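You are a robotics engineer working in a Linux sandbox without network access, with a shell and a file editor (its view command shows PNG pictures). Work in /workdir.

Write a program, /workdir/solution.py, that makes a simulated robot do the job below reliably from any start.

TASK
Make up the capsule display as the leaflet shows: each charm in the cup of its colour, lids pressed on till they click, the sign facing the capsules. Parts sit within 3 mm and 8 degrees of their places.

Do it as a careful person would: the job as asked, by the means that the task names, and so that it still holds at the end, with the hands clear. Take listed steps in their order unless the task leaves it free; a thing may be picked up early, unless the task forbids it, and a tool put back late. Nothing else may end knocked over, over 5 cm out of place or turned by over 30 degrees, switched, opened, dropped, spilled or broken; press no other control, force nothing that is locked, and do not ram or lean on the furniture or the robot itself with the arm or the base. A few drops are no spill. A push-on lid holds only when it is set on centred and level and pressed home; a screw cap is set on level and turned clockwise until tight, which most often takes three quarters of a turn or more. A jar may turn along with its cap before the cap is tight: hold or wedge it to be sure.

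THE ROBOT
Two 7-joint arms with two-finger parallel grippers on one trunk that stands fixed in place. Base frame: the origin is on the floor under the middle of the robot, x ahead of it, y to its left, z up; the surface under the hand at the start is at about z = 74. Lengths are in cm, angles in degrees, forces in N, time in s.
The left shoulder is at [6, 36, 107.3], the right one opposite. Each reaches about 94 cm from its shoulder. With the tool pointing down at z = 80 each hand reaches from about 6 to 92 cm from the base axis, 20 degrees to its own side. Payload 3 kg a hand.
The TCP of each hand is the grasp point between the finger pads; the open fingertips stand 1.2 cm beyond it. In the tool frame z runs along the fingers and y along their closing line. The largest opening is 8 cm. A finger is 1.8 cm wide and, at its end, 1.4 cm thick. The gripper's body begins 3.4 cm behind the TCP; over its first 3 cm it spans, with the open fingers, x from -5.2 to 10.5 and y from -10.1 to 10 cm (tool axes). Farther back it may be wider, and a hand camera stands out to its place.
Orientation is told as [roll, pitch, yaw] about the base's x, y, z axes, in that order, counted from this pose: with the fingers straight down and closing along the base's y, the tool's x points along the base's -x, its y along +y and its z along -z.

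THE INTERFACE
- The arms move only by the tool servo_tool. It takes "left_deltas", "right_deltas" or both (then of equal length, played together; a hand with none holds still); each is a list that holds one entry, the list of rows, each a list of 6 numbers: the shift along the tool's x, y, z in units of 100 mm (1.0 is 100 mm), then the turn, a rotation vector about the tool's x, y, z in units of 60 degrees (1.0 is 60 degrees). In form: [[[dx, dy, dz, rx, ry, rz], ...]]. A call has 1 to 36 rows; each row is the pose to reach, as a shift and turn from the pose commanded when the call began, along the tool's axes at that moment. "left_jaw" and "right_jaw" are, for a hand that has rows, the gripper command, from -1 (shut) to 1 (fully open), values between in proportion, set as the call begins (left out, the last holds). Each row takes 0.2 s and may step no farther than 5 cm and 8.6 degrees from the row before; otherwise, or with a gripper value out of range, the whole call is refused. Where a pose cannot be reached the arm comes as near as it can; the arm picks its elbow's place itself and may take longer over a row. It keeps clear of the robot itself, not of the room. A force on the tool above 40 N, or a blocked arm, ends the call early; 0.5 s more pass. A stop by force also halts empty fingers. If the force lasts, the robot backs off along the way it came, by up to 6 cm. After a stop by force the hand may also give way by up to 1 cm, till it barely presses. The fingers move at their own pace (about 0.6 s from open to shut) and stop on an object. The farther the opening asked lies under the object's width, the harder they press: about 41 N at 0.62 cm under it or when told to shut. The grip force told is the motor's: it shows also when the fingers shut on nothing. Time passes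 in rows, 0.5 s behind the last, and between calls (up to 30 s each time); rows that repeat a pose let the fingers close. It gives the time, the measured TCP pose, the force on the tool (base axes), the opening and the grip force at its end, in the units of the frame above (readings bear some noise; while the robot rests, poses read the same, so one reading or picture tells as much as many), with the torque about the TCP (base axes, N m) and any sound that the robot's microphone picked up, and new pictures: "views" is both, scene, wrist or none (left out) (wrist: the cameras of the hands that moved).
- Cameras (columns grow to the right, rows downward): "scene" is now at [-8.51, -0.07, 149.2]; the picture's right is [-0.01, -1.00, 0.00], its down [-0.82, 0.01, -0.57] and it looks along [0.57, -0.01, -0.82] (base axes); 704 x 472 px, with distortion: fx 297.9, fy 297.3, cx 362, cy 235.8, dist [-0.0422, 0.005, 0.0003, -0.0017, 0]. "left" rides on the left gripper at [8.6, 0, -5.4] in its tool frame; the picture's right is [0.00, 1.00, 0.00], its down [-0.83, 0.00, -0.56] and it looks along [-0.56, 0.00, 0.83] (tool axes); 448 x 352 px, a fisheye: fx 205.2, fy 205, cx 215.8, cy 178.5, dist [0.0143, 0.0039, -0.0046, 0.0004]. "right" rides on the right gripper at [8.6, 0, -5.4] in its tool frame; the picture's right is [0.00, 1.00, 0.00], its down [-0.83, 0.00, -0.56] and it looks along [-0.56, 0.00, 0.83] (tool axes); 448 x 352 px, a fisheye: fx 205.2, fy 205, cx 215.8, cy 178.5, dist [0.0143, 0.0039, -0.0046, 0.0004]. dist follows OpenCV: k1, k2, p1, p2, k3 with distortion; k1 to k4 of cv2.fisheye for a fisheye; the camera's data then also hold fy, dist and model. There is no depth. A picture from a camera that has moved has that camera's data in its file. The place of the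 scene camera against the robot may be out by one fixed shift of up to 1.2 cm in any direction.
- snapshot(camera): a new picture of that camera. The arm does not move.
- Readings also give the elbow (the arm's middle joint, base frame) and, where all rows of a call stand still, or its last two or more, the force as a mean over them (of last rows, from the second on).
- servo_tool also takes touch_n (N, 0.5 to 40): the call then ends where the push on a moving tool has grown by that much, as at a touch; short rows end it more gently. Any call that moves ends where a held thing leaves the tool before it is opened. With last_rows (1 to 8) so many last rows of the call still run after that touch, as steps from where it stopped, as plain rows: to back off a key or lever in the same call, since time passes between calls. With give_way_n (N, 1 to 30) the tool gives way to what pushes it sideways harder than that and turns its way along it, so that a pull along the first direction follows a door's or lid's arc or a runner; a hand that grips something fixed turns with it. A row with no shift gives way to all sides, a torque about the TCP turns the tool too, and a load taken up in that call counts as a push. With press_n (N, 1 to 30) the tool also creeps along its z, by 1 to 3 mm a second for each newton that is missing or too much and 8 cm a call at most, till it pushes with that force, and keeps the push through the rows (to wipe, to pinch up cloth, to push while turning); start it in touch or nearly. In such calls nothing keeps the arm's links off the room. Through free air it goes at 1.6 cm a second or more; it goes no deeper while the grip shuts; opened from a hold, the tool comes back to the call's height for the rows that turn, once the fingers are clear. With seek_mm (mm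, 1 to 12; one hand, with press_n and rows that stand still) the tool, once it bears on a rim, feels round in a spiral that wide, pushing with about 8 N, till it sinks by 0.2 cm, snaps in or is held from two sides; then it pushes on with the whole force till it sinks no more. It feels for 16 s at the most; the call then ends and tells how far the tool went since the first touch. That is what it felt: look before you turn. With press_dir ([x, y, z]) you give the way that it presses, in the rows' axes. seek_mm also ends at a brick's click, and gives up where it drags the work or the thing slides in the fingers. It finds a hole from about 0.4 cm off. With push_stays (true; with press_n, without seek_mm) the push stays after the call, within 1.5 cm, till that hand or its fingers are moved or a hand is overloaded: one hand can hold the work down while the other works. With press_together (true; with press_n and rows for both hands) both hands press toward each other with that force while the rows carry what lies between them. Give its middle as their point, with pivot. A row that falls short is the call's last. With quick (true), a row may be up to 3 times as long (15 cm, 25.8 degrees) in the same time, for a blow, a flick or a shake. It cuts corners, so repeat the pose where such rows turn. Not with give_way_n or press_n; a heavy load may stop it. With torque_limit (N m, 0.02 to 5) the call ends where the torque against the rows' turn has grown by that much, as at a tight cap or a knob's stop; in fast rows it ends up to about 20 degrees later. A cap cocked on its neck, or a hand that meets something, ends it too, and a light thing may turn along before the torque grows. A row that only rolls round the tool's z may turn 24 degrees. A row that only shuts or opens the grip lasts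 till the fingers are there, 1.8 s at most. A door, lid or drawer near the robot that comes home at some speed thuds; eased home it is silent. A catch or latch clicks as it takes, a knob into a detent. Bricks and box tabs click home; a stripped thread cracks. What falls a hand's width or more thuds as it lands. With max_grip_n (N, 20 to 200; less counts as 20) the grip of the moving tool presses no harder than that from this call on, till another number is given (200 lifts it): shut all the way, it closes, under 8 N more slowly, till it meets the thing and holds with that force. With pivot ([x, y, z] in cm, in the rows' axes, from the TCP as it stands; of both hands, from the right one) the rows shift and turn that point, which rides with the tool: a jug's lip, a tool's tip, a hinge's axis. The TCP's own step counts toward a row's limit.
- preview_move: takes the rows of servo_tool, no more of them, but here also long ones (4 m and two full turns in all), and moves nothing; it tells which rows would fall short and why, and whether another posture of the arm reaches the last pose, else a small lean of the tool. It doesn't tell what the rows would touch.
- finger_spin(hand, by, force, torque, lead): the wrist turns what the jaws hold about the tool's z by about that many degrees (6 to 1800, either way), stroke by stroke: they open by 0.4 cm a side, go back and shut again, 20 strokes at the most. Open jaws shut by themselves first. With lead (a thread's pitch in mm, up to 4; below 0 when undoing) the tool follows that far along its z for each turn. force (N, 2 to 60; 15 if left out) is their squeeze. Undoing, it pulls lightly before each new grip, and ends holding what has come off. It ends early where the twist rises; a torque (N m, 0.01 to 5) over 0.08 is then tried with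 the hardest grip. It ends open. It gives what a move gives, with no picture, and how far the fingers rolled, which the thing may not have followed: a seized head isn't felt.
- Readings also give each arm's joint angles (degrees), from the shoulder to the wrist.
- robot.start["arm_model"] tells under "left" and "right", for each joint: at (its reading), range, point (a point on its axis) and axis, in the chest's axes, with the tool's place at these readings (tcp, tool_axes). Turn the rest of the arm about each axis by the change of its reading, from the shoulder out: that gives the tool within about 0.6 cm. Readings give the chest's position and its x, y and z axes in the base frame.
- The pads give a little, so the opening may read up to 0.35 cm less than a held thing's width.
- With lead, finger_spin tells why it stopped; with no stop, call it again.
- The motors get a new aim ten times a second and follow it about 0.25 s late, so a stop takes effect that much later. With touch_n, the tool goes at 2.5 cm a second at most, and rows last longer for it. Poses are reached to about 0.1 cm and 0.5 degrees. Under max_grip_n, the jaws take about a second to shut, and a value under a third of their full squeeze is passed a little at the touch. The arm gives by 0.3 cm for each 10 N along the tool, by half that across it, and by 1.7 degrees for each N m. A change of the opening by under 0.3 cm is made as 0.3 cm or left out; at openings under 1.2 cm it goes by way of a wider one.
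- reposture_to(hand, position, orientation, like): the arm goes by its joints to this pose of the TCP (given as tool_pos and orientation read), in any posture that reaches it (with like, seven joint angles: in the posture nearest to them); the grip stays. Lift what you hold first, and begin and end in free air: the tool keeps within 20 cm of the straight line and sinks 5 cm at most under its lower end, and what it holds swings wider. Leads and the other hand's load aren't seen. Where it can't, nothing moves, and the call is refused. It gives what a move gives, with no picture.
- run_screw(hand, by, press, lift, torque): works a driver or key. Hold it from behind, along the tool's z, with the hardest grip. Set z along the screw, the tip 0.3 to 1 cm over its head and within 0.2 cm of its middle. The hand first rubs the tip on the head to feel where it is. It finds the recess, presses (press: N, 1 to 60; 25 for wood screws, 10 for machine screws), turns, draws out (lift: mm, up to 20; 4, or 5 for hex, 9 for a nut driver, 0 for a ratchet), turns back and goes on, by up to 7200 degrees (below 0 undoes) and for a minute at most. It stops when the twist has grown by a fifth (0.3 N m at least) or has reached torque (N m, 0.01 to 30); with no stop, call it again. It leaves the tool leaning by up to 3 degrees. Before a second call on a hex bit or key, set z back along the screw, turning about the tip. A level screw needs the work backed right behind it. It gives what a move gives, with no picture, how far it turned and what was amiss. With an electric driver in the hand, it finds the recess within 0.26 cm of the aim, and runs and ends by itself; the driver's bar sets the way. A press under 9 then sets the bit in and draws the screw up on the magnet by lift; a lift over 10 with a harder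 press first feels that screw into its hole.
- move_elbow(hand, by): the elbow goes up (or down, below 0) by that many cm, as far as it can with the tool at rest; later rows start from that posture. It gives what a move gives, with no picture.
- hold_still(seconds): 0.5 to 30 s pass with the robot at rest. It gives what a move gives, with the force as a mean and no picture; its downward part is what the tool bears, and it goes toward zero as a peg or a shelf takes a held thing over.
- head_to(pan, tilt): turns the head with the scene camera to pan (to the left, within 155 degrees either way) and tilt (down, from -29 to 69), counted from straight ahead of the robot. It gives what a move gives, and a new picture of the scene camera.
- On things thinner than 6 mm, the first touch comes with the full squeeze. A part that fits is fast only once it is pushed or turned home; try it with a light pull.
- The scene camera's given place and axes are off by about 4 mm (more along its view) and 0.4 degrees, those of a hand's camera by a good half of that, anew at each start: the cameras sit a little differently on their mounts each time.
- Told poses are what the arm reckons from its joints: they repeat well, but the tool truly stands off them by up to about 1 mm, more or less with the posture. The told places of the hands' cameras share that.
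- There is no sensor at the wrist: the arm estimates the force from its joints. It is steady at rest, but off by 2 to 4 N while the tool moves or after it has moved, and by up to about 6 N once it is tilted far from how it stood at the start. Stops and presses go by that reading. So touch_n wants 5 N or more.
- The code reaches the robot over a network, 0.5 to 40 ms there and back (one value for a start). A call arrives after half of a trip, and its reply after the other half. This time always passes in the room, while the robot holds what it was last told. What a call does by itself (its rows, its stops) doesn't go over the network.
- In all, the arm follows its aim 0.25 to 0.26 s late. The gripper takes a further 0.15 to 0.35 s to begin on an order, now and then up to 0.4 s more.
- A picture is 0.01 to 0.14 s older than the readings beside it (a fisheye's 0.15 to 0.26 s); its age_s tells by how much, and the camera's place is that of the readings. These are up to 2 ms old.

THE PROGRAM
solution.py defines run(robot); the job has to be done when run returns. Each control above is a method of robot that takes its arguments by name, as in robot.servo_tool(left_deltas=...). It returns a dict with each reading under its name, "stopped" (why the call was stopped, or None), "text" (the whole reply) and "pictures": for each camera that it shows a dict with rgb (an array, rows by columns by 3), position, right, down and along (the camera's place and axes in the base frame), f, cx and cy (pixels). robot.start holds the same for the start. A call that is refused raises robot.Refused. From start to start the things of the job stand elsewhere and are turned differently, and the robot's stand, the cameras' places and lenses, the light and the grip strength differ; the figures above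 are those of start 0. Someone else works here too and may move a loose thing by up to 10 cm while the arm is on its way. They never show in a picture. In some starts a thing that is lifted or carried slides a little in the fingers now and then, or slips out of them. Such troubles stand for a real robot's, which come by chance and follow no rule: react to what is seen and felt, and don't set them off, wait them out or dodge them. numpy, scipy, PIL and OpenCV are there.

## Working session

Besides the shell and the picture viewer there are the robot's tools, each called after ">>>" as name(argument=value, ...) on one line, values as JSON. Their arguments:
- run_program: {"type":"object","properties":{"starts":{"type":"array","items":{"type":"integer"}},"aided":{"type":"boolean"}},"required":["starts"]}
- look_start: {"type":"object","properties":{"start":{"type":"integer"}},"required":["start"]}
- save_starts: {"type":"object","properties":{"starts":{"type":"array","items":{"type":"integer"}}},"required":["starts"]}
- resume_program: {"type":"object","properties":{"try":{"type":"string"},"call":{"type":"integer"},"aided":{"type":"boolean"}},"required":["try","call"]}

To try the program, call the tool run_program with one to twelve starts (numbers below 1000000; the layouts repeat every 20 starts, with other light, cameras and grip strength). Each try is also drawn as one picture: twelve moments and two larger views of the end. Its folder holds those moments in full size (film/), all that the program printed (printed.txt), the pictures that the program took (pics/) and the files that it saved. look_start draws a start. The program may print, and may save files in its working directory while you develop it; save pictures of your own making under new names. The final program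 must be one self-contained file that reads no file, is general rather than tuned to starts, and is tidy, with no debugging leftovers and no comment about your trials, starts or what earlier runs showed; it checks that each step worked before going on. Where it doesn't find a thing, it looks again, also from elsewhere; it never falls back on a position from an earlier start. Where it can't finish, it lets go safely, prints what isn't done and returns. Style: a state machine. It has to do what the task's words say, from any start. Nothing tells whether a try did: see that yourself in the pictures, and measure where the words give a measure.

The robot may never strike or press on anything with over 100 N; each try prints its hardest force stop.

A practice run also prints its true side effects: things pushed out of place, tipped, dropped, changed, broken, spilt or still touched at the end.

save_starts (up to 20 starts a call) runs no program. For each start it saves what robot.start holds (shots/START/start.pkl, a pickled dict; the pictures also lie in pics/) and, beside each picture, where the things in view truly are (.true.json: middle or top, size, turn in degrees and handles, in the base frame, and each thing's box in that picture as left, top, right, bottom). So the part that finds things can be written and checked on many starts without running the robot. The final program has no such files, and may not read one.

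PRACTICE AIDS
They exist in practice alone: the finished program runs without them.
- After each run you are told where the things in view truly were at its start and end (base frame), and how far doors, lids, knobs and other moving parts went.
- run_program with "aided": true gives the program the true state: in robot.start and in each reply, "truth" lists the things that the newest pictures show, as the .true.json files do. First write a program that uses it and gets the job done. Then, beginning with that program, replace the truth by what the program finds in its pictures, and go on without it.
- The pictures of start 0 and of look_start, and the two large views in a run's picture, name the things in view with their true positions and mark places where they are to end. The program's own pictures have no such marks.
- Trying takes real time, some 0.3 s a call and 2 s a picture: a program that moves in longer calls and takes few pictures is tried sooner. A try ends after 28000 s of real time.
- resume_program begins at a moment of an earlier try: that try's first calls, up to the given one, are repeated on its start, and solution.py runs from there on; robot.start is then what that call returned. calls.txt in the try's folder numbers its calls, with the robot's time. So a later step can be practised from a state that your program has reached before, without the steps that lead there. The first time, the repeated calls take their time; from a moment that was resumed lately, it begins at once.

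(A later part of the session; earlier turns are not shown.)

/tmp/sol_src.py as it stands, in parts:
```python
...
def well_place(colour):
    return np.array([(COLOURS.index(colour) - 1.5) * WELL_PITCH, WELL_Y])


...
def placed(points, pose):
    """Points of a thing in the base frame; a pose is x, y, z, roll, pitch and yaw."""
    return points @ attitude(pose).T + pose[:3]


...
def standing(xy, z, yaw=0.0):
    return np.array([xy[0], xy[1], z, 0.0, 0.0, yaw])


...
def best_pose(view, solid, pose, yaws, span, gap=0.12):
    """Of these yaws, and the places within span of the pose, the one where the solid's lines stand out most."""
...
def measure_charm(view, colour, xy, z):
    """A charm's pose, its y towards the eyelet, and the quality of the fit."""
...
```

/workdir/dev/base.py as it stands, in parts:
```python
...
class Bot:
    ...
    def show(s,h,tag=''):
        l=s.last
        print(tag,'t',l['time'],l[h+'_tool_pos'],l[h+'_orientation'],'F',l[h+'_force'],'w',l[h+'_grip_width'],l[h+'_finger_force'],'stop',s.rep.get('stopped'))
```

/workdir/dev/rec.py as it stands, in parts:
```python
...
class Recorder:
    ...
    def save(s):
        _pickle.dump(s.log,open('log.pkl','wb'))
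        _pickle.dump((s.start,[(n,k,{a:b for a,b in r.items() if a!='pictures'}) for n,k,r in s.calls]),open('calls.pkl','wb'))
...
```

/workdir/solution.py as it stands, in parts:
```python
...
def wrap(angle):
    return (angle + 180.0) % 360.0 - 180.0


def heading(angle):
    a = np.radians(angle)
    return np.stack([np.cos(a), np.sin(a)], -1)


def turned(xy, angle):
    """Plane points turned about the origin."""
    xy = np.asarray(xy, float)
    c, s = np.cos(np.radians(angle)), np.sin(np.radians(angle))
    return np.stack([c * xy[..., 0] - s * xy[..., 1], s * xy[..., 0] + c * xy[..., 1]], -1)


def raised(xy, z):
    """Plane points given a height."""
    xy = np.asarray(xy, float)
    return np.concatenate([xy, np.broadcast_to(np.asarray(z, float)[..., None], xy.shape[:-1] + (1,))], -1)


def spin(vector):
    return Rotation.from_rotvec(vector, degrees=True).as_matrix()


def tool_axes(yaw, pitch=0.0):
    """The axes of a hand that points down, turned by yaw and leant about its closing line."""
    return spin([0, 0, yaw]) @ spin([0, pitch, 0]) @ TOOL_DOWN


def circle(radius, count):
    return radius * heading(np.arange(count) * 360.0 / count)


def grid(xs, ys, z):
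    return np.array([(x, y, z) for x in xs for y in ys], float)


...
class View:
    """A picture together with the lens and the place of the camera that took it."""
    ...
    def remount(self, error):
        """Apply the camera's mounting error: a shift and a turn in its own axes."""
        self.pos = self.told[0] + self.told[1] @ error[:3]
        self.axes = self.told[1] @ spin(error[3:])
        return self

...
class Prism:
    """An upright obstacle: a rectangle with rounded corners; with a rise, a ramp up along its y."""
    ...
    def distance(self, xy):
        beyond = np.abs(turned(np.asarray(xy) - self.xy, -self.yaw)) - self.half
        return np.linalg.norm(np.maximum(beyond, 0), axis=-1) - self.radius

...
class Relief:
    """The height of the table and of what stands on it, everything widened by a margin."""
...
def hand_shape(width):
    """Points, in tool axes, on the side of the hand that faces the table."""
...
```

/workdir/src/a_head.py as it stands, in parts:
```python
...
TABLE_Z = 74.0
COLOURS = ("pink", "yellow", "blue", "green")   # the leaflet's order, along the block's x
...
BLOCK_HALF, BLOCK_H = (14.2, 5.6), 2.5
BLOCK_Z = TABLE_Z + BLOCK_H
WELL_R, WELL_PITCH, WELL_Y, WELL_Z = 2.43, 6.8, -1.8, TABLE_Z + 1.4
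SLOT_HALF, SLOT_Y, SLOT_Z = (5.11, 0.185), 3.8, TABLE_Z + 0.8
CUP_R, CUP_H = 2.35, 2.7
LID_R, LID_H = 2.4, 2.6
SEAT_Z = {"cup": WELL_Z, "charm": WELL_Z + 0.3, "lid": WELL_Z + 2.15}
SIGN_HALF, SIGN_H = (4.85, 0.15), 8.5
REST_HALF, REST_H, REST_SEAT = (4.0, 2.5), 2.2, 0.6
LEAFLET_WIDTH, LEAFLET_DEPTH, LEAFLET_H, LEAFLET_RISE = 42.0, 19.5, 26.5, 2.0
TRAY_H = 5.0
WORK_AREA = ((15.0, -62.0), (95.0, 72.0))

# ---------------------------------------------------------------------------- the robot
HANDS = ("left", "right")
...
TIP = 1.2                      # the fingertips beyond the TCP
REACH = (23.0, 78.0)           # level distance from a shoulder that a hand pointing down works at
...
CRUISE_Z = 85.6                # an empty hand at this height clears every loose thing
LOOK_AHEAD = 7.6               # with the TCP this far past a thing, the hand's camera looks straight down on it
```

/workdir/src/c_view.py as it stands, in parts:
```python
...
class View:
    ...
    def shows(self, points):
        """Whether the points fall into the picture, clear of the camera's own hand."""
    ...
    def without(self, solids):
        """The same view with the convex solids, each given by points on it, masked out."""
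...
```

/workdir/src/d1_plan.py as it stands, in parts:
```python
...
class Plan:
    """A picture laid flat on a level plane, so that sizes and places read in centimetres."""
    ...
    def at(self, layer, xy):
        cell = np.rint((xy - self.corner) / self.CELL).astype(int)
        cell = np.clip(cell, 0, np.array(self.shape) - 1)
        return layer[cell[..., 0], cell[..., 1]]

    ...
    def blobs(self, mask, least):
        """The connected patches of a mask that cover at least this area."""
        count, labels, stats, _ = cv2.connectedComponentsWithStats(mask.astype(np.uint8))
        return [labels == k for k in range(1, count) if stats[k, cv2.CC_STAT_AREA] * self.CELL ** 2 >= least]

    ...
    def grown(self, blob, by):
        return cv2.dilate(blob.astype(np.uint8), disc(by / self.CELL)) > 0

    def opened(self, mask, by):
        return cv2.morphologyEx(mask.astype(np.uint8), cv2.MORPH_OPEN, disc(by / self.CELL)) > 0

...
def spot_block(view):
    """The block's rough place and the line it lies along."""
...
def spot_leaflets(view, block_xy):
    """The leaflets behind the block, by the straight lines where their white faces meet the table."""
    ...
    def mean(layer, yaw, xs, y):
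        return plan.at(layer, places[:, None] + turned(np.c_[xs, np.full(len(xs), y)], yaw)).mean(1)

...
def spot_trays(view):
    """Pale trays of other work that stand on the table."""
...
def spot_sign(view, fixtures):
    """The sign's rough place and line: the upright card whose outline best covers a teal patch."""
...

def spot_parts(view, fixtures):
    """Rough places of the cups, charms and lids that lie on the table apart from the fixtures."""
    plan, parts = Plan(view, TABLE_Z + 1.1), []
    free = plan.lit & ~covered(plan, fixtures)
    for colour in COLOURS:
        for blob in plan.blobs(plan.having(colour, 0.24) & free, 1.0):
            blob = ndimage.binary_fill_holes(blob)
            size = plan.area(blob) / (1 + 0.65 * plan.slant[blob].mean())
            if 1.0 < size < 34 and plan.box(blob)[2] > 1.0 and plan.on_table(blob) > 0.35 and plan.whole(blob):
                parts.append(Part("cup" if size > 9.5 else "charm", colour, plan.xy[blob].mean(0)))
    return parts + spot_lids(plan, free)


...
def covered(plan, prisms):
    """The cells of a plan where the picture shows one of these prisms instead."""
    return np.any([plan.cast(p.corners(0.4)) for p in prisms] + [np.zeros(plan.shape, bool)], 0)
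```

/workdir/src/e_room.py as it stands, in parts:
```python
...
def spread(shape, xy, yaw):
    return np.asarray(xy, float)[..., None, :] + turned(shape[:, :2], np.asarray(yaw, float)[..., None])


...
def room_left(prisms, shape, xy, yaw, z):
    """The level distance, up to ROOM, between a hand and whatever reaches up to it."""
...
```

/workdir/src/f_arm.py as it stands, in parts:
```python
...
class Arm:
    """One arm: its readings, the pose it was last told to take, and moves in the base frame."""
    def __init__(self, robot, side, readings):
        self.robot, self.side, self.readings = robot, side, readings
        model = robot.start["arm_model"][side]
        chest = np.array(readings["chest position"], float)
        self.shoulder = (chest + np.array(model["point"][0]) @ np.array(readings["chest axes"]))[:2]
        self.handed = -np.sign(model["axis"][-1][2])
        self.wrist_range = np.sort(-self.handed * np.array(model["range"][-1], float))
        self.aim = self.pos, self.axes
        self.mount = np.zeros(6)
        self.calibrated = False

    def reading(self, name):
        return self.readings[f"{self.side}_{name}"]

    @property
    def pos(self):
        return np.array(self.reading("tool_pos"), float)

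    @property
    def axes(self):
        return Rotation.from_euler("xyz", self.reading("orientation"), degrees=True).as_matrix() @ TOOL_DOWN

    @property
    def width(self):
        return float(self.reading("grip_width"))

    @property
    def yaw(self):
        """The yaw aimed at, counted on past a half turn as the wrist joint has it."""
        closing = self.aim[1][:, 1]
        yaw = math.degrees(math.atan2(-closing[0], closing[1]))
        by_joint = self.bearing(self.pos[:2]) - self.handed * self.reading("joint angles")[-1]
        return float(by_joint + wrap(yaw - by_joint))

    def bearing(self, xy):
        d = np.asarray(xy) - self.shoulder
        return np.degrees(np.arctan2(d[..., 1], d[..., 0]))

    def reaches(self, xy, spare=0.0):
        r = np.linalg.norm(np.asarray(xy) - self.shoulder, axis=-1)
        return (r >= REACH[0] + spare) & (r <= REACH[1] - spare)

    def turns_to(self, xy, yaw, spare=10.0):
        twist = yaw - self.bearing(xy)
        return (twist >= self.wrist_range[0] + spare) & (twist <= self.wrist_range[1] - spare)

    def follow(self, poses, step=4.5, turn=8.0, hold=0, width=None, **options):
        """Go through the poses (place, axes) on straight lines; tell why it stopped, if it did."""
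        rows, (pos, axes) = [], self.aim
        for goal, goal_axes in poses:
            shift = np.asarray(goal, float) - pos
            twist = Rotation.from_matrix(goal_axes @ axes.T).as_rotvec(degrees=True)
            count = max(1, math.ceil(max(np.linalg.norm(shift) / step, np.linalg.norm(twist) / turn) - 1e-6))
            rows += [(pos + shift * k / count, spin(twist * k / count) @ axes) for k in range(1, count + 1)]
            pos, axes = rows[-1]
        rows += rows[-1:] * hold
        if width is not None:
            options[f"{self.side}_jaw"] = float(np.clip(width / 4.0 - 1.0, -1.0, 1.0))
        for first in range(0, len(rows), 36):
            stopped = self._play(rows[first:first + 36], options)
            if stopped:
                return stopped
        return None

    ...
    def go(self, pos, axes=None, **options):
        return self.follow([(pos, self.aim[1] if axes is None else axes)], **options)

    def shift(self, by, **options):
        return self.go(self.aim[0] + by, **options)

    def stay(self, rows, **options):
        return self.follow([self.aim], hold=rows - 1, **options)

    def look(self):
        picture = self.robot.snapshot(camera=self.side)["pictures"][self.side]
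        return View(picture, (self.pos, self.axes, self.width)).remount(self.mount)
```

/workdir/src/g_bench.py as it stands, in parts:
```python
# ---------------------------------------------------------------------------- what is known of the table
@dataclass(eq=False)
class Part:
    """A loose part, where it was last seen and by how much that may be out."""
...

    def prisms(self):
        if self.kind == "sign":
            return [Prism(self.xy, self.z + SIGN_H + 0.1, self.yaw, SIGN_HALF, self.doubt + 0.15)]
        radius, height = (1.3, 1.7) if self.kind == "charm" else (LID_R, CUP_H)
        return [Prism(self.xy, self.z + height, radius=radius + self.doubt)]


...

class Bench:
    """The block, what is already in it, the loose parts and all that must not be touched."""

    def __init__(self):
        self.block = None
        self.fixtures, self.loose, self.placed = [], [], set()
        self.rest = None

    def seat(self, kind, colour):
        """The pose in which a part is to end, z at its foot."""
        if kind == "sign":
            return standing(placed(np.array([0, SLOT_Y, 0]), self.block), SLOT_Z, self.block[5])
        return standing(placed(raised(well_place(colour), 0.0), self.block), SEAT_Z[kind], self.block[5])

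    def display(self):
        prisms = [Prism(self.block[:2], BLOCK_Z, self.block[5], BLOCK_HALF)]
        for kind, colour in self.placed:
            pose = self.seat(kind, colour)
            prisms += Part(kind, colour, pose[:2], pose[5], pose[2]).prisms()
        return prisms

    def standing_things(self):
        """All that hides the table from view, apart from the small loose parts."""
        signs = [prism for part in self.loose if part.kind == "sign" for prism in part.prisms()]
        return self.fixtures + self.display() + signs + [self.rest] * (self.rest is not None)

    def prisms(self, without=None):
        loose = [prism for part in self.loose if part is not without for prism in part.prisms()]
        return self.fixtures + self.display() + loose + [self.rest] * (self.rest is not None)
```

```bash
cd /workdir && cat >> src/f_arm.py <<'E'

    def way(self, corners, yaw, spacing):
        """Places and yaws at even steps along a broken line; the wrist turns evenly on the way."""
        corners = np.array([self.aim[0][:2], *corners])
        run = np.r_[0, np.cumsum(np.linalg.norm(np.diff(corners, axis=0), axis=1) + 1e-6)]
        share = np.linspace(0, 1, 2 + int(max(run[-1] / spacing, abs(yaw - self.yaw) / 7.0)))
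        xy = np.column_stack([np.interp(share * run[-1], run, corners[:, k]) for k in (0, 1)])
        twists = np.array([self.yaw, yaw]) - self.bearing(corners[[0, -1]])
        return xy, self.bearing(xy) + np.interp(share, (0, 1), twists)

    def travel(self, corners, yaw, z, relief, shape, floor, spacing, pitch=0.0, **options):
        """Rise, follow a broken line just above the relief but no lower than floor, and sink to z."""
        xy, yaws = self.way(corners, yaw, spacing)
        heights = ndimage.maximum_filter1d(np.maximum(relief.lowest(shape, xy, yaws) + CLEAR, floor), 3)
        heights = np.maximum(heights, np.minimum(np.linspace(self.aim[0][2], z, len(xy)), max(self.aim[0][2], z)))
        steps = np.arange(len(xy))
        heights = (heights - spacing * np.abs(steps[:, None] - steps)).max(1)
        pitches = np.linspace(self.pitch, pitch, len(xy))
        poses = [(raised(*place), tool_axes(*turn)) for place, turn in zip(zip(xy, heights), zip(yaws, pitches))]
        poses = poses[:1] + poses + poses[-1:] + [(raised(xy[-1], z), poses[-1][1])]
        return self.follow(poses, step=1.45 * spacing, hold=1, **options)
E
python - <<'E'
s=open('/workdir/src/f_arm.py').read()
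s=s.replace('''    def bearing(self''','''    @property
    def pitch(self):
        return math.degrees(math.asin(np.clip(self.aim[1][2, 0], -1, 1)))

    def bearing(self''')
s=s.replace('''    def follow(self''','''    def yaws_like(self, xy, yaw):
        """The ways of the wrist to give the hand this yaw at this place."""
        return [y for y in wrap(yaw) + np.array([-360, 0, 360]) if self.reaches(xy) and self.turns_to(xy, y)]

    def follow(self''')
s=s.replace('''        self.calibrated = False
''','''        self.calibrated = False
        self.home = np.array([38.0, math.copysign(53.0, self.shoulder[1])])
''')
open('/workdir/src/f_arm.py','w').write(s)
h=open('/workdir/src/a_head.py').read()
h+='''CLEAR = 0.7                    # a moving hand and its load stay this far above things
PARK_Z = 104.0
'''
open('/workdir/src/a_head.py','w').write(h)
s=open('/workdir/src/g_bench.py').read()
a=s.index('@dataclass\nclass Grip'); 
s=s[:a]+'''class Bench:
    """The block, what is already in it, the loose parts and all that must not be touched."""

    def __init__(self):
        self.block = self.rest = self.top = None
        self.fixtures, self.loose, self.placed = [], [], set()

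    def seat(self, kind, colour):
        """The pose in which a part is to end, z at its foot."""
        if kind == "sign":
            return standing(placed(np.array([0, SLOT_Y, 0]), self.block), SLOT_Z, self.block[5])
        return standing(placed(raised(well_place(colour), 0.0), self.block), SEAT_Z[kind], self.block[5])

    def contents(self, but=None):
        """What is in the block, apart from the capsule of one colour."""
        seats = [(kind, colour, self.seat(kind, colour)) for kind, colour in sorted(self.placed) if colour != but]
        return [Part(kind, colour, pose[:2], pose[5], pose[2]).prism() for kind, colour, pose in seats]

    def furniture(self):
        block = [] if self.block is None else [Prism(self.block[:2], BLOCK_Z, self.block[5], BLOCK_HALF)]
        return self.fixtures + block + [self.rest] * (self.rest is not None)

    def prisms(self, without=None, but=None):
        return self.furniture() + self.contents(but) + [part.prism() for part in self.loose if part is not without]

    def find(self, kind, colour):
        """The loose parts that may be the one wanted, likeliest first."""
        parts = [part for part in self.loose if part.kind == kind and part.colour in (colour, None)]
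        return sorted(parts, key=lambda part: part.doubt + np.linalg.norm(part.xy - self.block[:2]) / 15.0)

    def on_table(self, xy):
        return self.top[0].at(self.top[1], np.asarray(xy, float))

    def note_table(self, view):
        """Take the table's extent and the things of other work from a view of the head."""
        plan = Plan(view, TABLE_Z)
        bare = plan.opened(plan.table & (plan.light > 0.72 * np.median(plan.light[plan.table])), 0.7)
        bare |= covered(plan, self.furniture()[len(self.fixtures):])
        top = ndimage.binary_fill_holes(max(plan.blobs(plan.grown(bare, 0.5), 1.0), key=plan.area))
        self.top = plan, ~plan.grown(~top, 4.0)
        self.fixtures = spot_leaflets(view, self.block[:2]) + spot_trays(view)

    def note_sign(self, view, doubt):
        if ("sign", "teal") in self.placed:
            return
        known = self.find("sign", "teal")
        sign = spot_sign(view, self.fixtures)
        if sign and not (known and np.linalg.norm(sign.xy - known[0].xy) < 2.5):
            sign.z, sign.doubt = TABLE_Z + REST_SEAT, doubt
            self.loose = [part for part in self.loose if part.kind != "sign"] + [sign]
            self.rest = Prism(sign.xy, TABLE_Z + REST_H, sign.yaw, REST_HALF, doubt)

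    def note(self, view):
        """Bring the loose parts up to date: forget those whose place is bare, and add what shows."""
        self.note_sign(view, 0.8)
        plan = Plan(view, TABLE_Z + 1.1)
        bare = plan.table & (plan.greyness < 0.035)
        self.loose = [part for part in self.loose if part.kind == "sign"
                      or not plan.at(bare, part.xy + np.vstack([circle(0.4, 6), circle(0.8 + part.doubt, 12)])).all()]
        signs = [part.prism() for part in self.find("sign", "teal")]
        for new in spot_parts(plan, self.furniture() + self.contents() + signs):
            new.doubt = 1.0 if view.tool is None else 0.2 + 0.5 * float(plan.at(plan.slant, new.xy))
            if np.linalg.norm(new.xy - self.block[:2]) > KIT_RADIUS:
                continue
            same = [old for old in self.loose if old.colour == new.colour and np.linalg.norm(old.xy - new.xy) < 2.8]
            if not any(old.doubt < new.doubt and np.linalg.norm(old.xy - new.xy) < 0.5 + new.doubt for old in same):
                self.loose = [old for old in self.loose if old not in same] + [new]
'''
s=s.replace('''    def prisms(self):
        if self.kind == "sign":
            return [Prism(self.xy, self.z + SIGN_H + 0.1, self.yaw, SIGN_HALF, self.doubt + 0.15)]
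        radius, height = (1.3, 1.7) if self.kind == "charm" else (LID_R, CUP_H)
        return [Prism(self.xy, self.z + height, radius=radius + self.doubt)]
''','''    @property
    def pose(self):
        return standing(self.xy, self.z, self.yaw)

    def prism(self):
        if self.kind == "sign":
            return Prism(self.xy, self.z + SIGN_H, self.yaw, SIGN_HALF, self.doubt + 0.15)
        radius, height = (1.3, 1.7) if self.kind == "charm" else (LID_R, CUP_H)
        return Prism(self.xy, self.z + height, radius=radius + self.doubt)

    def underside(self):
        """Points round the part's foot, in its own axes."""
        if self.kind == "sign":
            return grid(np.linspace(-5, 5, 9), [0.0], 0.0)
        return raised(np.vstack([circle(self.prism().radius - self.doubt, 12), [(0, 0)]]), 0.0)
''')
open('/workdir/src/g_bench.py','w').write(s)
s=open('/workdir/src/d1_plan.py').read()
s=s.replace('''def spot_parts(view, fixtures):''','''def spot_parts(plan, fixtures):''').replace('''    plan, parts = Plan(view, TABLE_Z + 1.1), []
    free = plan.lit & ~covered(plan, fixtures)
''','''    parts, free = [], plan.lit & ~covered(plan, fixtures)
''')
open('/workdir/src/d1_plan.py','w').write(s)
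h=open('/workdir/src/a_head.py').read()
h=h.replace("TRAY_H = 5.0\n","TRAY_H = 5.0\nKIT_RADIUS = 56.0              # things farther from the block belong to other work\n")
open('/workdir/src/a_head.py','w').write(h)
E
cat > src/h_grips.py <<'E'


# ---------------------------------------------------------------------------- planning a pick and place
@dataclass(eq=False)
class Grip:
    """A way to hold a part from above: the hand's yaw and the TCP's place in the part's axes."""
    yaw: float
    xy: tuple
    height: float
    width: float
    force: float = 20.0
    penalty: float = 0.0
    pitch: float = 0.0
    play: float = 1.5

    def tcp(self, pose):
        return raised(pose[:2] + turned(self.xy, pose[5]), pose[2] + self.height)

    def load(self, part):
        """The held part's underside, from the TCP of a hand at zero yaw."""
        points = part.underside() - raised(self.xy, self.height)
        return raised(turned(points[:, :2], -self.yaw), points[:, 2])


def sure_grips(kind, colour):
    """Grips in which a part lies square and at a known place."""
    if kind == "cup":
        return [Grip(yaw, (0, 0), 2.7, 4.7) for yaw in range(0, 360, 10)]
    if kind == "lid":
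        return [Grip(yaw, (0, 0), 1.45, 4.7, 30.0) for yaw in range(0, 360, 10)]
    if kind == "sign":
        return [Grip(yaw, (0, 0), SIGN_H - 0.5, 0.3, 60.0, play=2.2) for yaw in (0, 180)]
    if colour == "blue":
        return [Grip(yaw, (0, 0), 2.1, 1.7) for yaw in range(0, 360, 90)]
    if colour == "yellow":
        return [Grip(yaw + flip, turned((0, 0.12), yaw), 1.9, 2.26) for yaw in range(0, 360, 72) for flip in (0, 180)]
    if colour == "pink":
        return [Grip(yaw, (0, -0.09), 1.9, 2.17) for yaw in (0, 180)]
    return [Grip(yaw, (0, 0.1), 1.9, 2.0) for yaw in (90, 270)]


def any_grips(kind, colour):
    """Also grips at any yaw and with the hand leant over, good enough to move a part out of a tight place."""
    if kind == "sign":
        return sure_grips(kind, colour)
    height, width = {"cup": (2.7, 4.7), "lid": (1.75, 4.7), "charm": (1.75, 2.4)}[kind]
    return sure_grips(kind, colour) + [Grip(yaw, (0, 0), height, width, 20.0, 0.3 + abs(pitch) / 60.0, pitch, 1.1)
                                       for pitch in (0, -15, 18, 36) for yaw in range(0, 360, 10)]


@dataclass
class Stance:
    """One pose of a hand at a part, and how good it is."""
    grip: Grip
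    yaw: float
    room: float
    merit: float


def stances(arm, pose, grips, prisms, play=None):
    found = []
    for grip in grips:
        tcp = grip.tcp(pose)
        yaws = arm.yaws_like(tcp[:2], pose[5] + grip.yaw)
        if yaws:
            shape = hand_shape(grip.width + (grip.play if play is None else play), grip.pitch)
            room = float(room_left(prisms, shape, tcp[:2], yaws[0], tcp[2]))
            strain = 0.03 * max(0.0, np.linalg.norm(tcp[:2] - arm.shoulder) - 62.0)
            found += [Stance(grip, yaw, room, -grip.penalty - strain - abs(yaw) / 900.0) for yaw in yaws]
    return found


@dataclass
class Move:
    arm: object
    pick: Stance
    put: Stance
    spot: np.ndarray = None     # where on the table the part is set down on the way, if it is

    @property
    def room(self):
        return min(self.pick.room, self.put.room)

    @property
    def merit(self):
        return self.room + self.pick.merit + self.put.merit - abs(self.put.yaw - self.pick.yaw) / 500.0


def direct_moves(bench, arms, part, colour):
    seat, grips = bench.seat(part.kind, colour), sure_grips(part.kind, colour)
    if part.kind == "charm":
        seat[2] = WELL_Z + CUP_H + TIP - grips[0].height
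    moves = []
    for arm in arms:
        picks = stances(arm, part.pose, grips, bench.prisms(without=part))
        puts = stances(arm, seat, grips, bench.prisms(without=part, but=colour), play=0.8)
        moves += [Move(arm, pick, put) for pick in picks for put in puts
                  if part.kind in ("cup", "lid") or pick.grip is put.grip]
    return moves


def staged_move(bench, arms, part, colour):
    """A move to a free spot of the table from which the part can go straight to its place."""
    prisms, seat = bench.prisms(without=part), bench.seat(part.kind, colour)
    picks = [(arm, pick) for arm in arms for pick in stances(arm, part.pose, any_grips(part.kind, colour), prisms)]
    if not picks:
        return None
    arm, pick = max(picks, key=lambda choice: choice[1].room + choice[1].merit)
    spots = grid(np.arange(26, 76, 1.5), np.arange(-50, 50, 1.5), 0)[:, :2]
    spots = spots[bench.on_table(spots) & arm.reaches(spots, 3.0)
                  & np.any([other.reaches(spots, 3.0) for other in arms if other.reaches(seat[:2])], 0)]
    if not len(spots):
        return None
    free = np.min([p.distance(spots) / (8.0 if p.top < TABLE_Z + 3.0 else 13.0) for p in prisms], 0)
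    moves = []
    for spot in spots[np.argsort(np.linalg.norm(spots - part.xy, axis=1) / 150.0 - np.minimum(free, 1.0))[:6]]:
        for turn in range(-90, 91, 30):
            pose = standing(spot, TABLE_Z, part.yaw + turn)
            moves += [Move(arm, pick, put, pose) for put in stances(arm, pose, [pick.grip], prisms)]
    return max(moves, key=lambda move: move.put.room + move.merit, default=None)


def plan_move(bench, arms, part, colour):
    direct = max(direct_moves(bench, arms, part, colour), key=lambda move: move.merit, default=None)
    if part.kind == "sign" or (direct and direct.room > 0.7):
        return direct
    staged = staged_move(bench, arms, part, colour)
    return direct if direct and (not staged or direct.room > staged.room - 0.3) else staged


def carrying_line(bench, arm, xy, yaw, shape, load, prisms):
    """Corners of a short way that keeps a load low, over the table, and not over other things."""
    relief = Relief(prisms, 1.2)
    hazards = Relief([p for p in prisms if p.half != BLOCK_HALF], 1.5)
    start = arm.aim[0][:2]
    low, high = np.minimum(start, xy) - 14.0, np.maximum(start, xy) + 14.0

    def cost(via):
        places, yaws = arm.way([via, xy], yaw, 2.5)
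        above = relief.lowest(shape, places, yaws) + load[0, 2] - TABLE_Z
        risky = (hazards.at(spread(load, places, yaws)) > TABLE_Z).mean(1) + 0.5 * ~bench.on_table(places)
        length = np.linalg.norm(np.diff(places, axis=0), axis=1).sum()
        return length * np.mean(1.0 + 0.4 * above + 20.0 * risky + 50.0 * ~arm.reaches(places, -1.0))

    vias = grid(np.arange(low[0], high[0], 3.5), np.arange(low[1], high[1], 3.5), 0)[:, :2]
    return [min([(start + xy) / 2, *vias], key=cost), xy], relief
E
cat > src/i_job.py <<'E'


# ---------------------------------------------------------------------------- the job
STEPS = [(kind, colour) for kind in ("cup", "charm", "lid") for colour in COLOURS] + [("sign", "teal")]


class Job:
    """A state machine: each state is a method that does one thing, checks it and names the next state."""

    def __init__(self, robot):
        self.robot, self.bench = robot, Bench()
        readings = dict(robot.start)
        self.arms = [Arm(robot, side, readings) for side in HANDS]
        self.arm = self.step = self.part = self.move = None
        self.head_mount = np.zeros(6)
        self.setbacks = Counter()

    def run(self):
        state = self.survey
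        while state:
            DBG('--', state.__name__, self.step)  #DBG
            state = state()

    # ------------------------------------------------------------------------ moving and looking
    def fly(self, xy, yaw, z, floor=CRUISE_Z, pitch=0.0, width=None, without=None):
        """Take the empty working hand to a pose, or as near above it as things allow."""
        arm = self.arm
        shape = np.vstack([hand_shape(w, p) for w, p in ((arm.width, arm.pitch), (width or arm.width, pitch))])
        relief = Relief(self.bench.prisms(without), 1.5)
        z = max(z, float(relief.lowest(shape, xy, yaw)) + CLEAR)
        return arm.travel([xy], yaw, z, relief, shape, floor, 3.0, pitch, width=width)

    def use(self, arm):
        """Make this the working arm, with the other out of its way."""
        for self.arm in self.arms:
            if self.arm is not arm and np.linalg.norm(self.arm.pos - raised(self.arm.home, PARK_Z)) > 2.0:
                self.fly(self.arm.home, 0.0, PARK_Z, floor=CRUISE_Z if self.bench.top else PARK_Z, width=8.0)
        self.arm = arm

    def head_view(self, pan=None):
        reply = self.robot.snapshot(camera="scene") if pan is None else self.robot.head_to(pan=pan, tilt=52.0)
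        return View(reply["pictures"]["scene"]).remount(self.head_mount)

    def look_down(self, xy, z, yaw=None, floor=CRUISE_Z):
        """A picture from straight above a place, at the yaw given or the handiest near it."""
        arm = self.arm
        yaws = (arm.yaw if yaw is None else yaw) + np.arange(-300, 301, 10.0)
        places = xy + LOOK_AHEAD * heading(yaws)
        offset = places - arm.shoulder
        reach = np.linalg.norm(offset, axis=1, keepdims=True)
        within = arm.shoulder + offset / reach * np.clip(reach, *REACH)
        lowest = Relief(self.bench.prisms(), 1.5).lowest(hand_shape(8.0), within, yaws) + CLEAR
        cost = (np.maximum(lowest, z) + 3.0 * np.linalg.norm(places - within, axis=1) + np.abs(yaws - yaws[30]) / 30.0
                + 1000.0 * ~arm.turns_to(within, yaws))
        self.fly(within[cost.argmin()], yaws[cost.argmin()], z, floor, width=8.0)
        return arm.look()

    def block_solid(self):
        empty = [colour for colour in COLOURS if ("cup", colour) not in self.bench.placed]
        return block_solid(empty, ("sign", "teal") not in self.bench.placed)

    def block_in(self, view, hidden=()):
        """Bring the block's pose up to date from a picture; tell whether it was found there."""
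        bench = self.bench
        signs = [part.prism() for part in bench.find("sign", "teal") if part is not self.part]
        clear = view.without([p.corners(0.1) for p in bench.contents() + signs] + list(hidden))
        pose, quality = fit([clear], self.block_solid(), bench.block, (0, 1, 5), (10, 5, 2))
        DBG('block', pose - bench.block, quality)  #DBG
        if quality > 0.6:
            bench.block = pose
        return quality > 0.6

    # ------------------------------------------------------------------------ states
    def survey(self):
        self.use(None)
        for pan in (None, 0.0, -25.0, 25.0):
            view = self.head_view(pan)
            found = spot_block(view)
            if found:
                self.bench.block = standing(found[0], TABLE_Z, found[1])
                self.bench.note_table(view)
                self.bench.note(view)
                self.first_view = view
                return self.calibrate
        return self.give_up

    def calibrate(self):
        """Learn how each camera sits on its hand from four views of the block, then the head's camera."""
        bench = self.bench
        for arm in self.arms:
            self.use(arm)
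            across = wrap(2 * (bench.block[5] + 90.0)) / 2
            across += 0.0 if arm.turns_to(bench.block[:2], across, 25.0) else -math.copysign(60.0, across)
            back = across - math.copysign(180.0, arm.shoulder[1])
            ends = placed(grid((-8.0, 8.0), [0.0], 0.0), bench.block)[:, :2]
            ends = ends[np.argsort(np.linalg.norm(ends - arm.pos[:2], axis=1))]
            views = [self.look_down(end - 2.5 * heading(yaw), CRUISE_Z + lift, yaw)
                     for end, yaw, lift in zip(ends[[0, 1, 1, 0]], (across, across, back, back), (6, 0, 0, 0))]
            rough = fit(views, block_solid((), False), bench.block, (0, 1, 5), (28, 16, 8))[0]
            mounts = np.zeros((2, 6))
            fits = [fit(views, block_solid(), rough + (0, 0, 0, 0, 0, flip), (0, 1, 5), (8, 5, 3, 2), mount)
                    for flip, mount in zip((0, 180), mounts)]
            best = int(fits[1][1] > fits[0][1])
            DBG('calib', fits, mounts[best])  #DBG
            if fits[best][1] < 0.7:
                return self.give_up
            bench.block, arm.mount = fits[best][0], mounts[best]
            if arm is self.arms[0]:
                fit([self.first_view], block_solid(), bench.block, (), (6, 3, 2), self.head_mount)
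                DBG('head', self.head_mount)  #DBG
                bench.loose = []
                bench.note_table(self.first_view)
                bench.note(self.first_view)
            for view in views:
                bench.note(view.remount(arm.mount))
        return self.choose

    def choose(self):
        self.step = next((step for step in STEPS if step not in self.bench.placed), None)
        if self.step is None:
            return self.finish
        return self.locate

    def setback(self, why, then):
        DBG('SETBACK', why)  #DBG
        self.setbacks[self.step] += 1
        return then if self.setbacks[self.step] < 4 else self.give_up

    def measure(self, view, part):
        """Fit a loose part's pose in a picture from above; tell whether it stands there as it should."""
        if part.kind == "charm":
            pose, quality = measure_charm(view, part.colour, part.xy, part.z)
        elif part.kind == "sign":
            pose, quality = fit([view], SIGN, part.pose, (0, 1, 5), (16, 8, 4, 2))
        else:
            solid = MOUTH if part.kind == "cup" else LID_RING
            pose = fit([view], CUPS[part.colour] if part.kind == "cup" else LID, part.pose, (0, 1), (14, 6))[0]
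            pose, quality = fit([view], solid, best_pose(view, solid, pose, [0.0], 0.36), (0, 1), (3, 2))
        DBG('measure', part.kind, pose, quality)  #DBG
        if quality > 0.5:
            part.xy, part.yaw, part.doubt = pose[:2], pose[5], 0.0
        return quality > 0.5

    def locate(self):
        bench = self.bench
        parts = bench.find(*self.step)
        if not parts:
            return self.search
        xy = parts[0].xy
        if not (self.arm and self.arm.reaches(xy, 3.0)):
            self.use(min(self.arms, key=lambda arm: np.linalg.norm(xy - arm.shoulder)))
        if self.step[0] == "sign":
            return self.locate_sign
        view = self.look_down(xy, CRUISE_Z)
        bench.note(view)
        self.part = min(bench.find(*self.step), key=lambda part: np.linalg.norm(part.xy - xy), default=None)
        if self.part is None or np.linalg.norm(self.part.xy - xy) > 4.0:
            return self.setback("not where it was", self.locate)
        if not self.measure(view, self.part):
            bench.loose.remove(self.part)
            return self.setback("not what it seemed", self.locate)
        return self.plan

    def locate_sign(self):
        sign = self.part = self.bench.find(*self.step)[0]
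        view = self.look_down(sign.xy - 7.0 * heading(sign.yaw + 90.0), CRUISE_Z + 2.0, wrap(sign.yaw + 90.0))
        if not self.measure(view, sign):
            return self.setback("sign not there", self.search)
        return self.plan

    def search(self):
        self.use(None)
        self.bench.note(self.head_view())
        return self.setback("search", self.locate)

    def plan(self):
        self.move = plan_move(self.bench, self.arms, self.part, self.step[1])
        if self.move is None:
            return self.give_up
        DBG('move', self.move.arm.side, self.move.pick, self.move.put.yaw, self.move.put.room, self.move.spot)  #DBG
        return self.take

    def take(self):
        part, move, grip, bench = self.part, self.move, self.move.pick.grip, self.bench
        near = move.arm is self.arm
        self.use(move.arm)
        arm, planned = self.arm, part.pose
        if part.kind != "sign":
            view = self.look_down(part.xy, TABLE_Z + 6.5, move.pick.yaw, floor=TABLE_Z + 6.5 if near else CRUISE_Z)
            if not self.measure(view, part) or np.linalg.norm(part.xy - planned[:2]) > 0.6:
                bench.note(view)
                return self.setback("moved", self.locate)
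        if part.kind in ("cup", "lid"):
            part.yaw = planned[5]
        yaw = move.pick.yaw + wrap(part.yaw - planned[5])
        above = part.prism().top + TIP + 1.5
        self.fly(grip.tcp(part.pose)[:2], yaw, above, floor=above, pitch=grip.pitch, width=8.0)
        view = arm.look()
        if part.kind == "sign":
            self.measure(view, part)
            yaw = move.pick.yaw + wrap(part.yaw - planned[5])
        solid = {"cup": CUPS, "charm": CHARMS}.get(part.kind, {}).get(part.colour, LID if part.kind == "lid" else SIGN)
        pose, quality = fit([view], solid, part.pose, (0, 1), (5, 2))
        DBG('confirm', pose - part.pose, quality)  #DBG
        tcp, axes = grip.tcp(part.pose), tool_axes(yaw, grip.pitch)
        arm.go(raised(tcp[:2], arm.aim[0][2]), axes, hold=3, width=grip.width + grip.play)
        if arm.go(raised(tcp[:2], above), step=3.0) or arm.go(tcp, step=0.5, hold=1, touch_n=7.0):
            arm.shift((0, 0, 4.0))
            return self.setback("touched on the way down", self.locate)
        arm.stay(8, width=0.0, max_grip_n=grip.force)
        DBG('gripped', arm.pos - tcp, arm.width, arm.reading('finger_force'))  #DBG
        if not grip.width - 0.7 < arm.width < grip.width + 0.3:
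            arm.stay(4, width=grip.width + grip.play)
            arm.shift((0, 0, 4.0))
            return self.setback("not gripped", self.locate)
        bench.loose.remove(part)
        return self.carry

    def carry(self):
        part, move, grip, bench, arm = self.part, self.move, self.move.pick.grip, self.bench, self.arm
        goal = bench.seat(*self.step) if move.spot is None else move.spot
        load = grip.load(part)
        shape = np.vstack([hand_shape(arm.width, grip.pitch), load])
        xy = move.put.grip.tcp(goal)[:2]
        corners, relief = carrying_line(bench, arm, xy, move.put.yaw, shape, load, bench.prisms())
        z = float(relief.lowest(shape, xy, move.put.yaw)) + CLEAR
        stopped = arm.travel(corners, move.put.yaw, z, relief, shape, 0.0, 1.5, grip.pitch)
        DBG('carried', corners, z, stopped, arm.width)  #DBG
        if stopped or arm.width < grip.width - 0.8:
            return self.recover
        if move.spot is not None:
            return self.set_down
        return {"cup": self.seat_cup, "charm": self.drop_charm, "lid": self.press_lid, "sign": self.slot_sign}[part.kind]

    def recover(self):
        arm = self.arm
        xy = arm.pos[:2]
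        self.bench.loose.append(Part(self.part.kind, self.part.colour, xy, doubt=3.0))
        arm.shift((0, 0, 4.0))
        return self.setback("lost", self.locate)

    def release(self, play=0.8):
        self.arm.stay(5, width=self.move.pick.grip.width + play)
        self.arm.shift((0, 0, 3.0), step=1.5)

    def set_down(self):
        arm, part, move = self.arm, self.part, self.move
        tcp = move.pick.grip.tcp(move.spot)
        arm.go(tcp - (0, 0, 0.05), step=0.5, hold=1, touch_n=6.0)
        self.release(move.pick.grip.play)
        part.xy, part.yaw, part.doubt = move.spot[:2], move.spot[5], 0.5
        self.bench.loose.append(part)
        return self.locate

    def held_points(self):
        arm = self.arm
        load = self.move.pick.grip.load(self.part)
        height = self.part.prism().top - self.part.z
        return arm.pos + np.vstack([load, load + (0, 0, height)]) @ spin([0, 0, arm.yaw]).T

    def line_up(self):
        """Look at the block again and give the TCP's pose that puts the held part in its place."""
        self.view = self.arm.look()
        before = self.bench.block[5]
        self.block_in(self.view, [self.held_points()])
        yaw = self.move.put.yaw + wrap(self.bench.block[5] - before)
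        return self.move.put.grip.tcp(self.bench.seat(*self.step)), tool_axes(yaw)

    def seat_cup(self):
        arm = self.arm
        tcp, axes = self.line_up()
        arm.go(raised(tcp[:2], arm.aim[0][2] - 0.3), axes)
        stopped = arm.go(tcp - (0, 0, 0.15), step=0.4, hold=1, touch_n=6.0)
        DBG('cup down', arm.pos - tcp, stopped, arm.reading('force'))  #DBG
        self.release()
        self.bench.placed.add(self.step)
        return self.choose

    def drop_charm(self):
        arm = self.arm
        tcp, axes = self.line_up()
        tcp[2] = WELL_Z + CUP_H + TIP + 0.1
        arm.go(raised(tcp[:2], arm.aim[0][2] - 0.3), axes)
        stopped = arm.go(tcp, step=0.4, hold=2, touch_n=6.0)
        DBG('charm down', arm.pos - tcp, stopped, arm.reading('force'))  #DBG
        self.release()
        self.bench.placed.add(self.step)
        self.look_down(tcp[:2], TABLE_Z + 8.0, floor=TABLE_Z + 8.0)
        return self.choose

    def press_lid(self):
        arm = self.arm
        tcp, axes = self.line_up()
        arm.go(raised(tcp[:2], arm.aim[0][2] - 0.2), axes)
        stopped = arm.go(tcp - (0, 0, 0.3), step=0.3, hold=1, touch_n=6.0)
        DBG('lid down', arm.pos - tcp, stopped, arm.reading('force'))  #DBG
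        for n in (8, 15, 22, 30):
            arm.stay(5, press_n=n)
            DBG('press', n, arm.pos - tcp, arm.reading('force'), arm.width, arm.readings['text'][:300] if 'click' in arm.readings['text'] else '')  #DBG
        self.release()
        self.bench.placed.add(self.step)
        self.look_down(tcp[:2], TABLE_Z + 9.0, floor=TABLE_Z + 9.0)
        return self.choose

    def slot_sign(self):
        arm = self.arm
        tcp, axes = self.line_up()
        arm.go(raised(tcp[:2], arm.aim[0][2] - 0.3), axes)
        stopped = arm.go(tcp - (0, 0, 0.5), step=0.3, hold=1, touch_n=6.0)
        DBG('sign down', arm.pos - tcp, stopped, arm.reading('force'))  #DBG
        arm.look()
        if arm.pos[2] > tcp[2] + 1.0:
            arm.stay(8, press_n=10, seek_mm=2)
            DBG('seek', arm.pos - tcp, arm.readings['text'][:400])  #DBG
            arm.look()
        self.release(2.0)
        self.bench.placed.add(self.step)
        return self.choose

    def finish(self):
        self.use(None)

    def give_up(self):
        print("Not done:", [step for step in STEPS if step not in self.bench.placed])
        self.use(None)
E
cat > dev/main.py <<'E'


# ---- dev only
np.set_printoptions(precision=2,suppress=True,linewidth=200)
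_R=None
def DBG(*a):
    if a[0]=='--': _R.tag=a[1]+' '+str(a[2]); print('--',a[1],a[2],'call',len(_R.calls),'pic',len(_R.log),'t',_R.state.get('time'))
    else: print('   ',*[round(x,2) if isinstance(x,float) else x for x in a])
def run(robot):
    global _R
    _R=Recorder(robot)
    try: Job(_R).run()
    finally: _R.save()
E
cat > build.sh <<'E'
#!/bin/bash
cd /workdir
if [ "$1" = final ]; then cat src/*.py dev/final_tail.py | grep -v '#DBG' > solution.py; else cat src/*.py dev/rec.py dev/main.py $@ > solution.py; fi
python -c "import ast;ast.parse(open('solution.py').read())" && python -m pyflakes solution.py 2>/dev/null | head; wc -l solution.py
E
chmod +x build.sh; ./build.sh
```

```text
1387 solution.py
```

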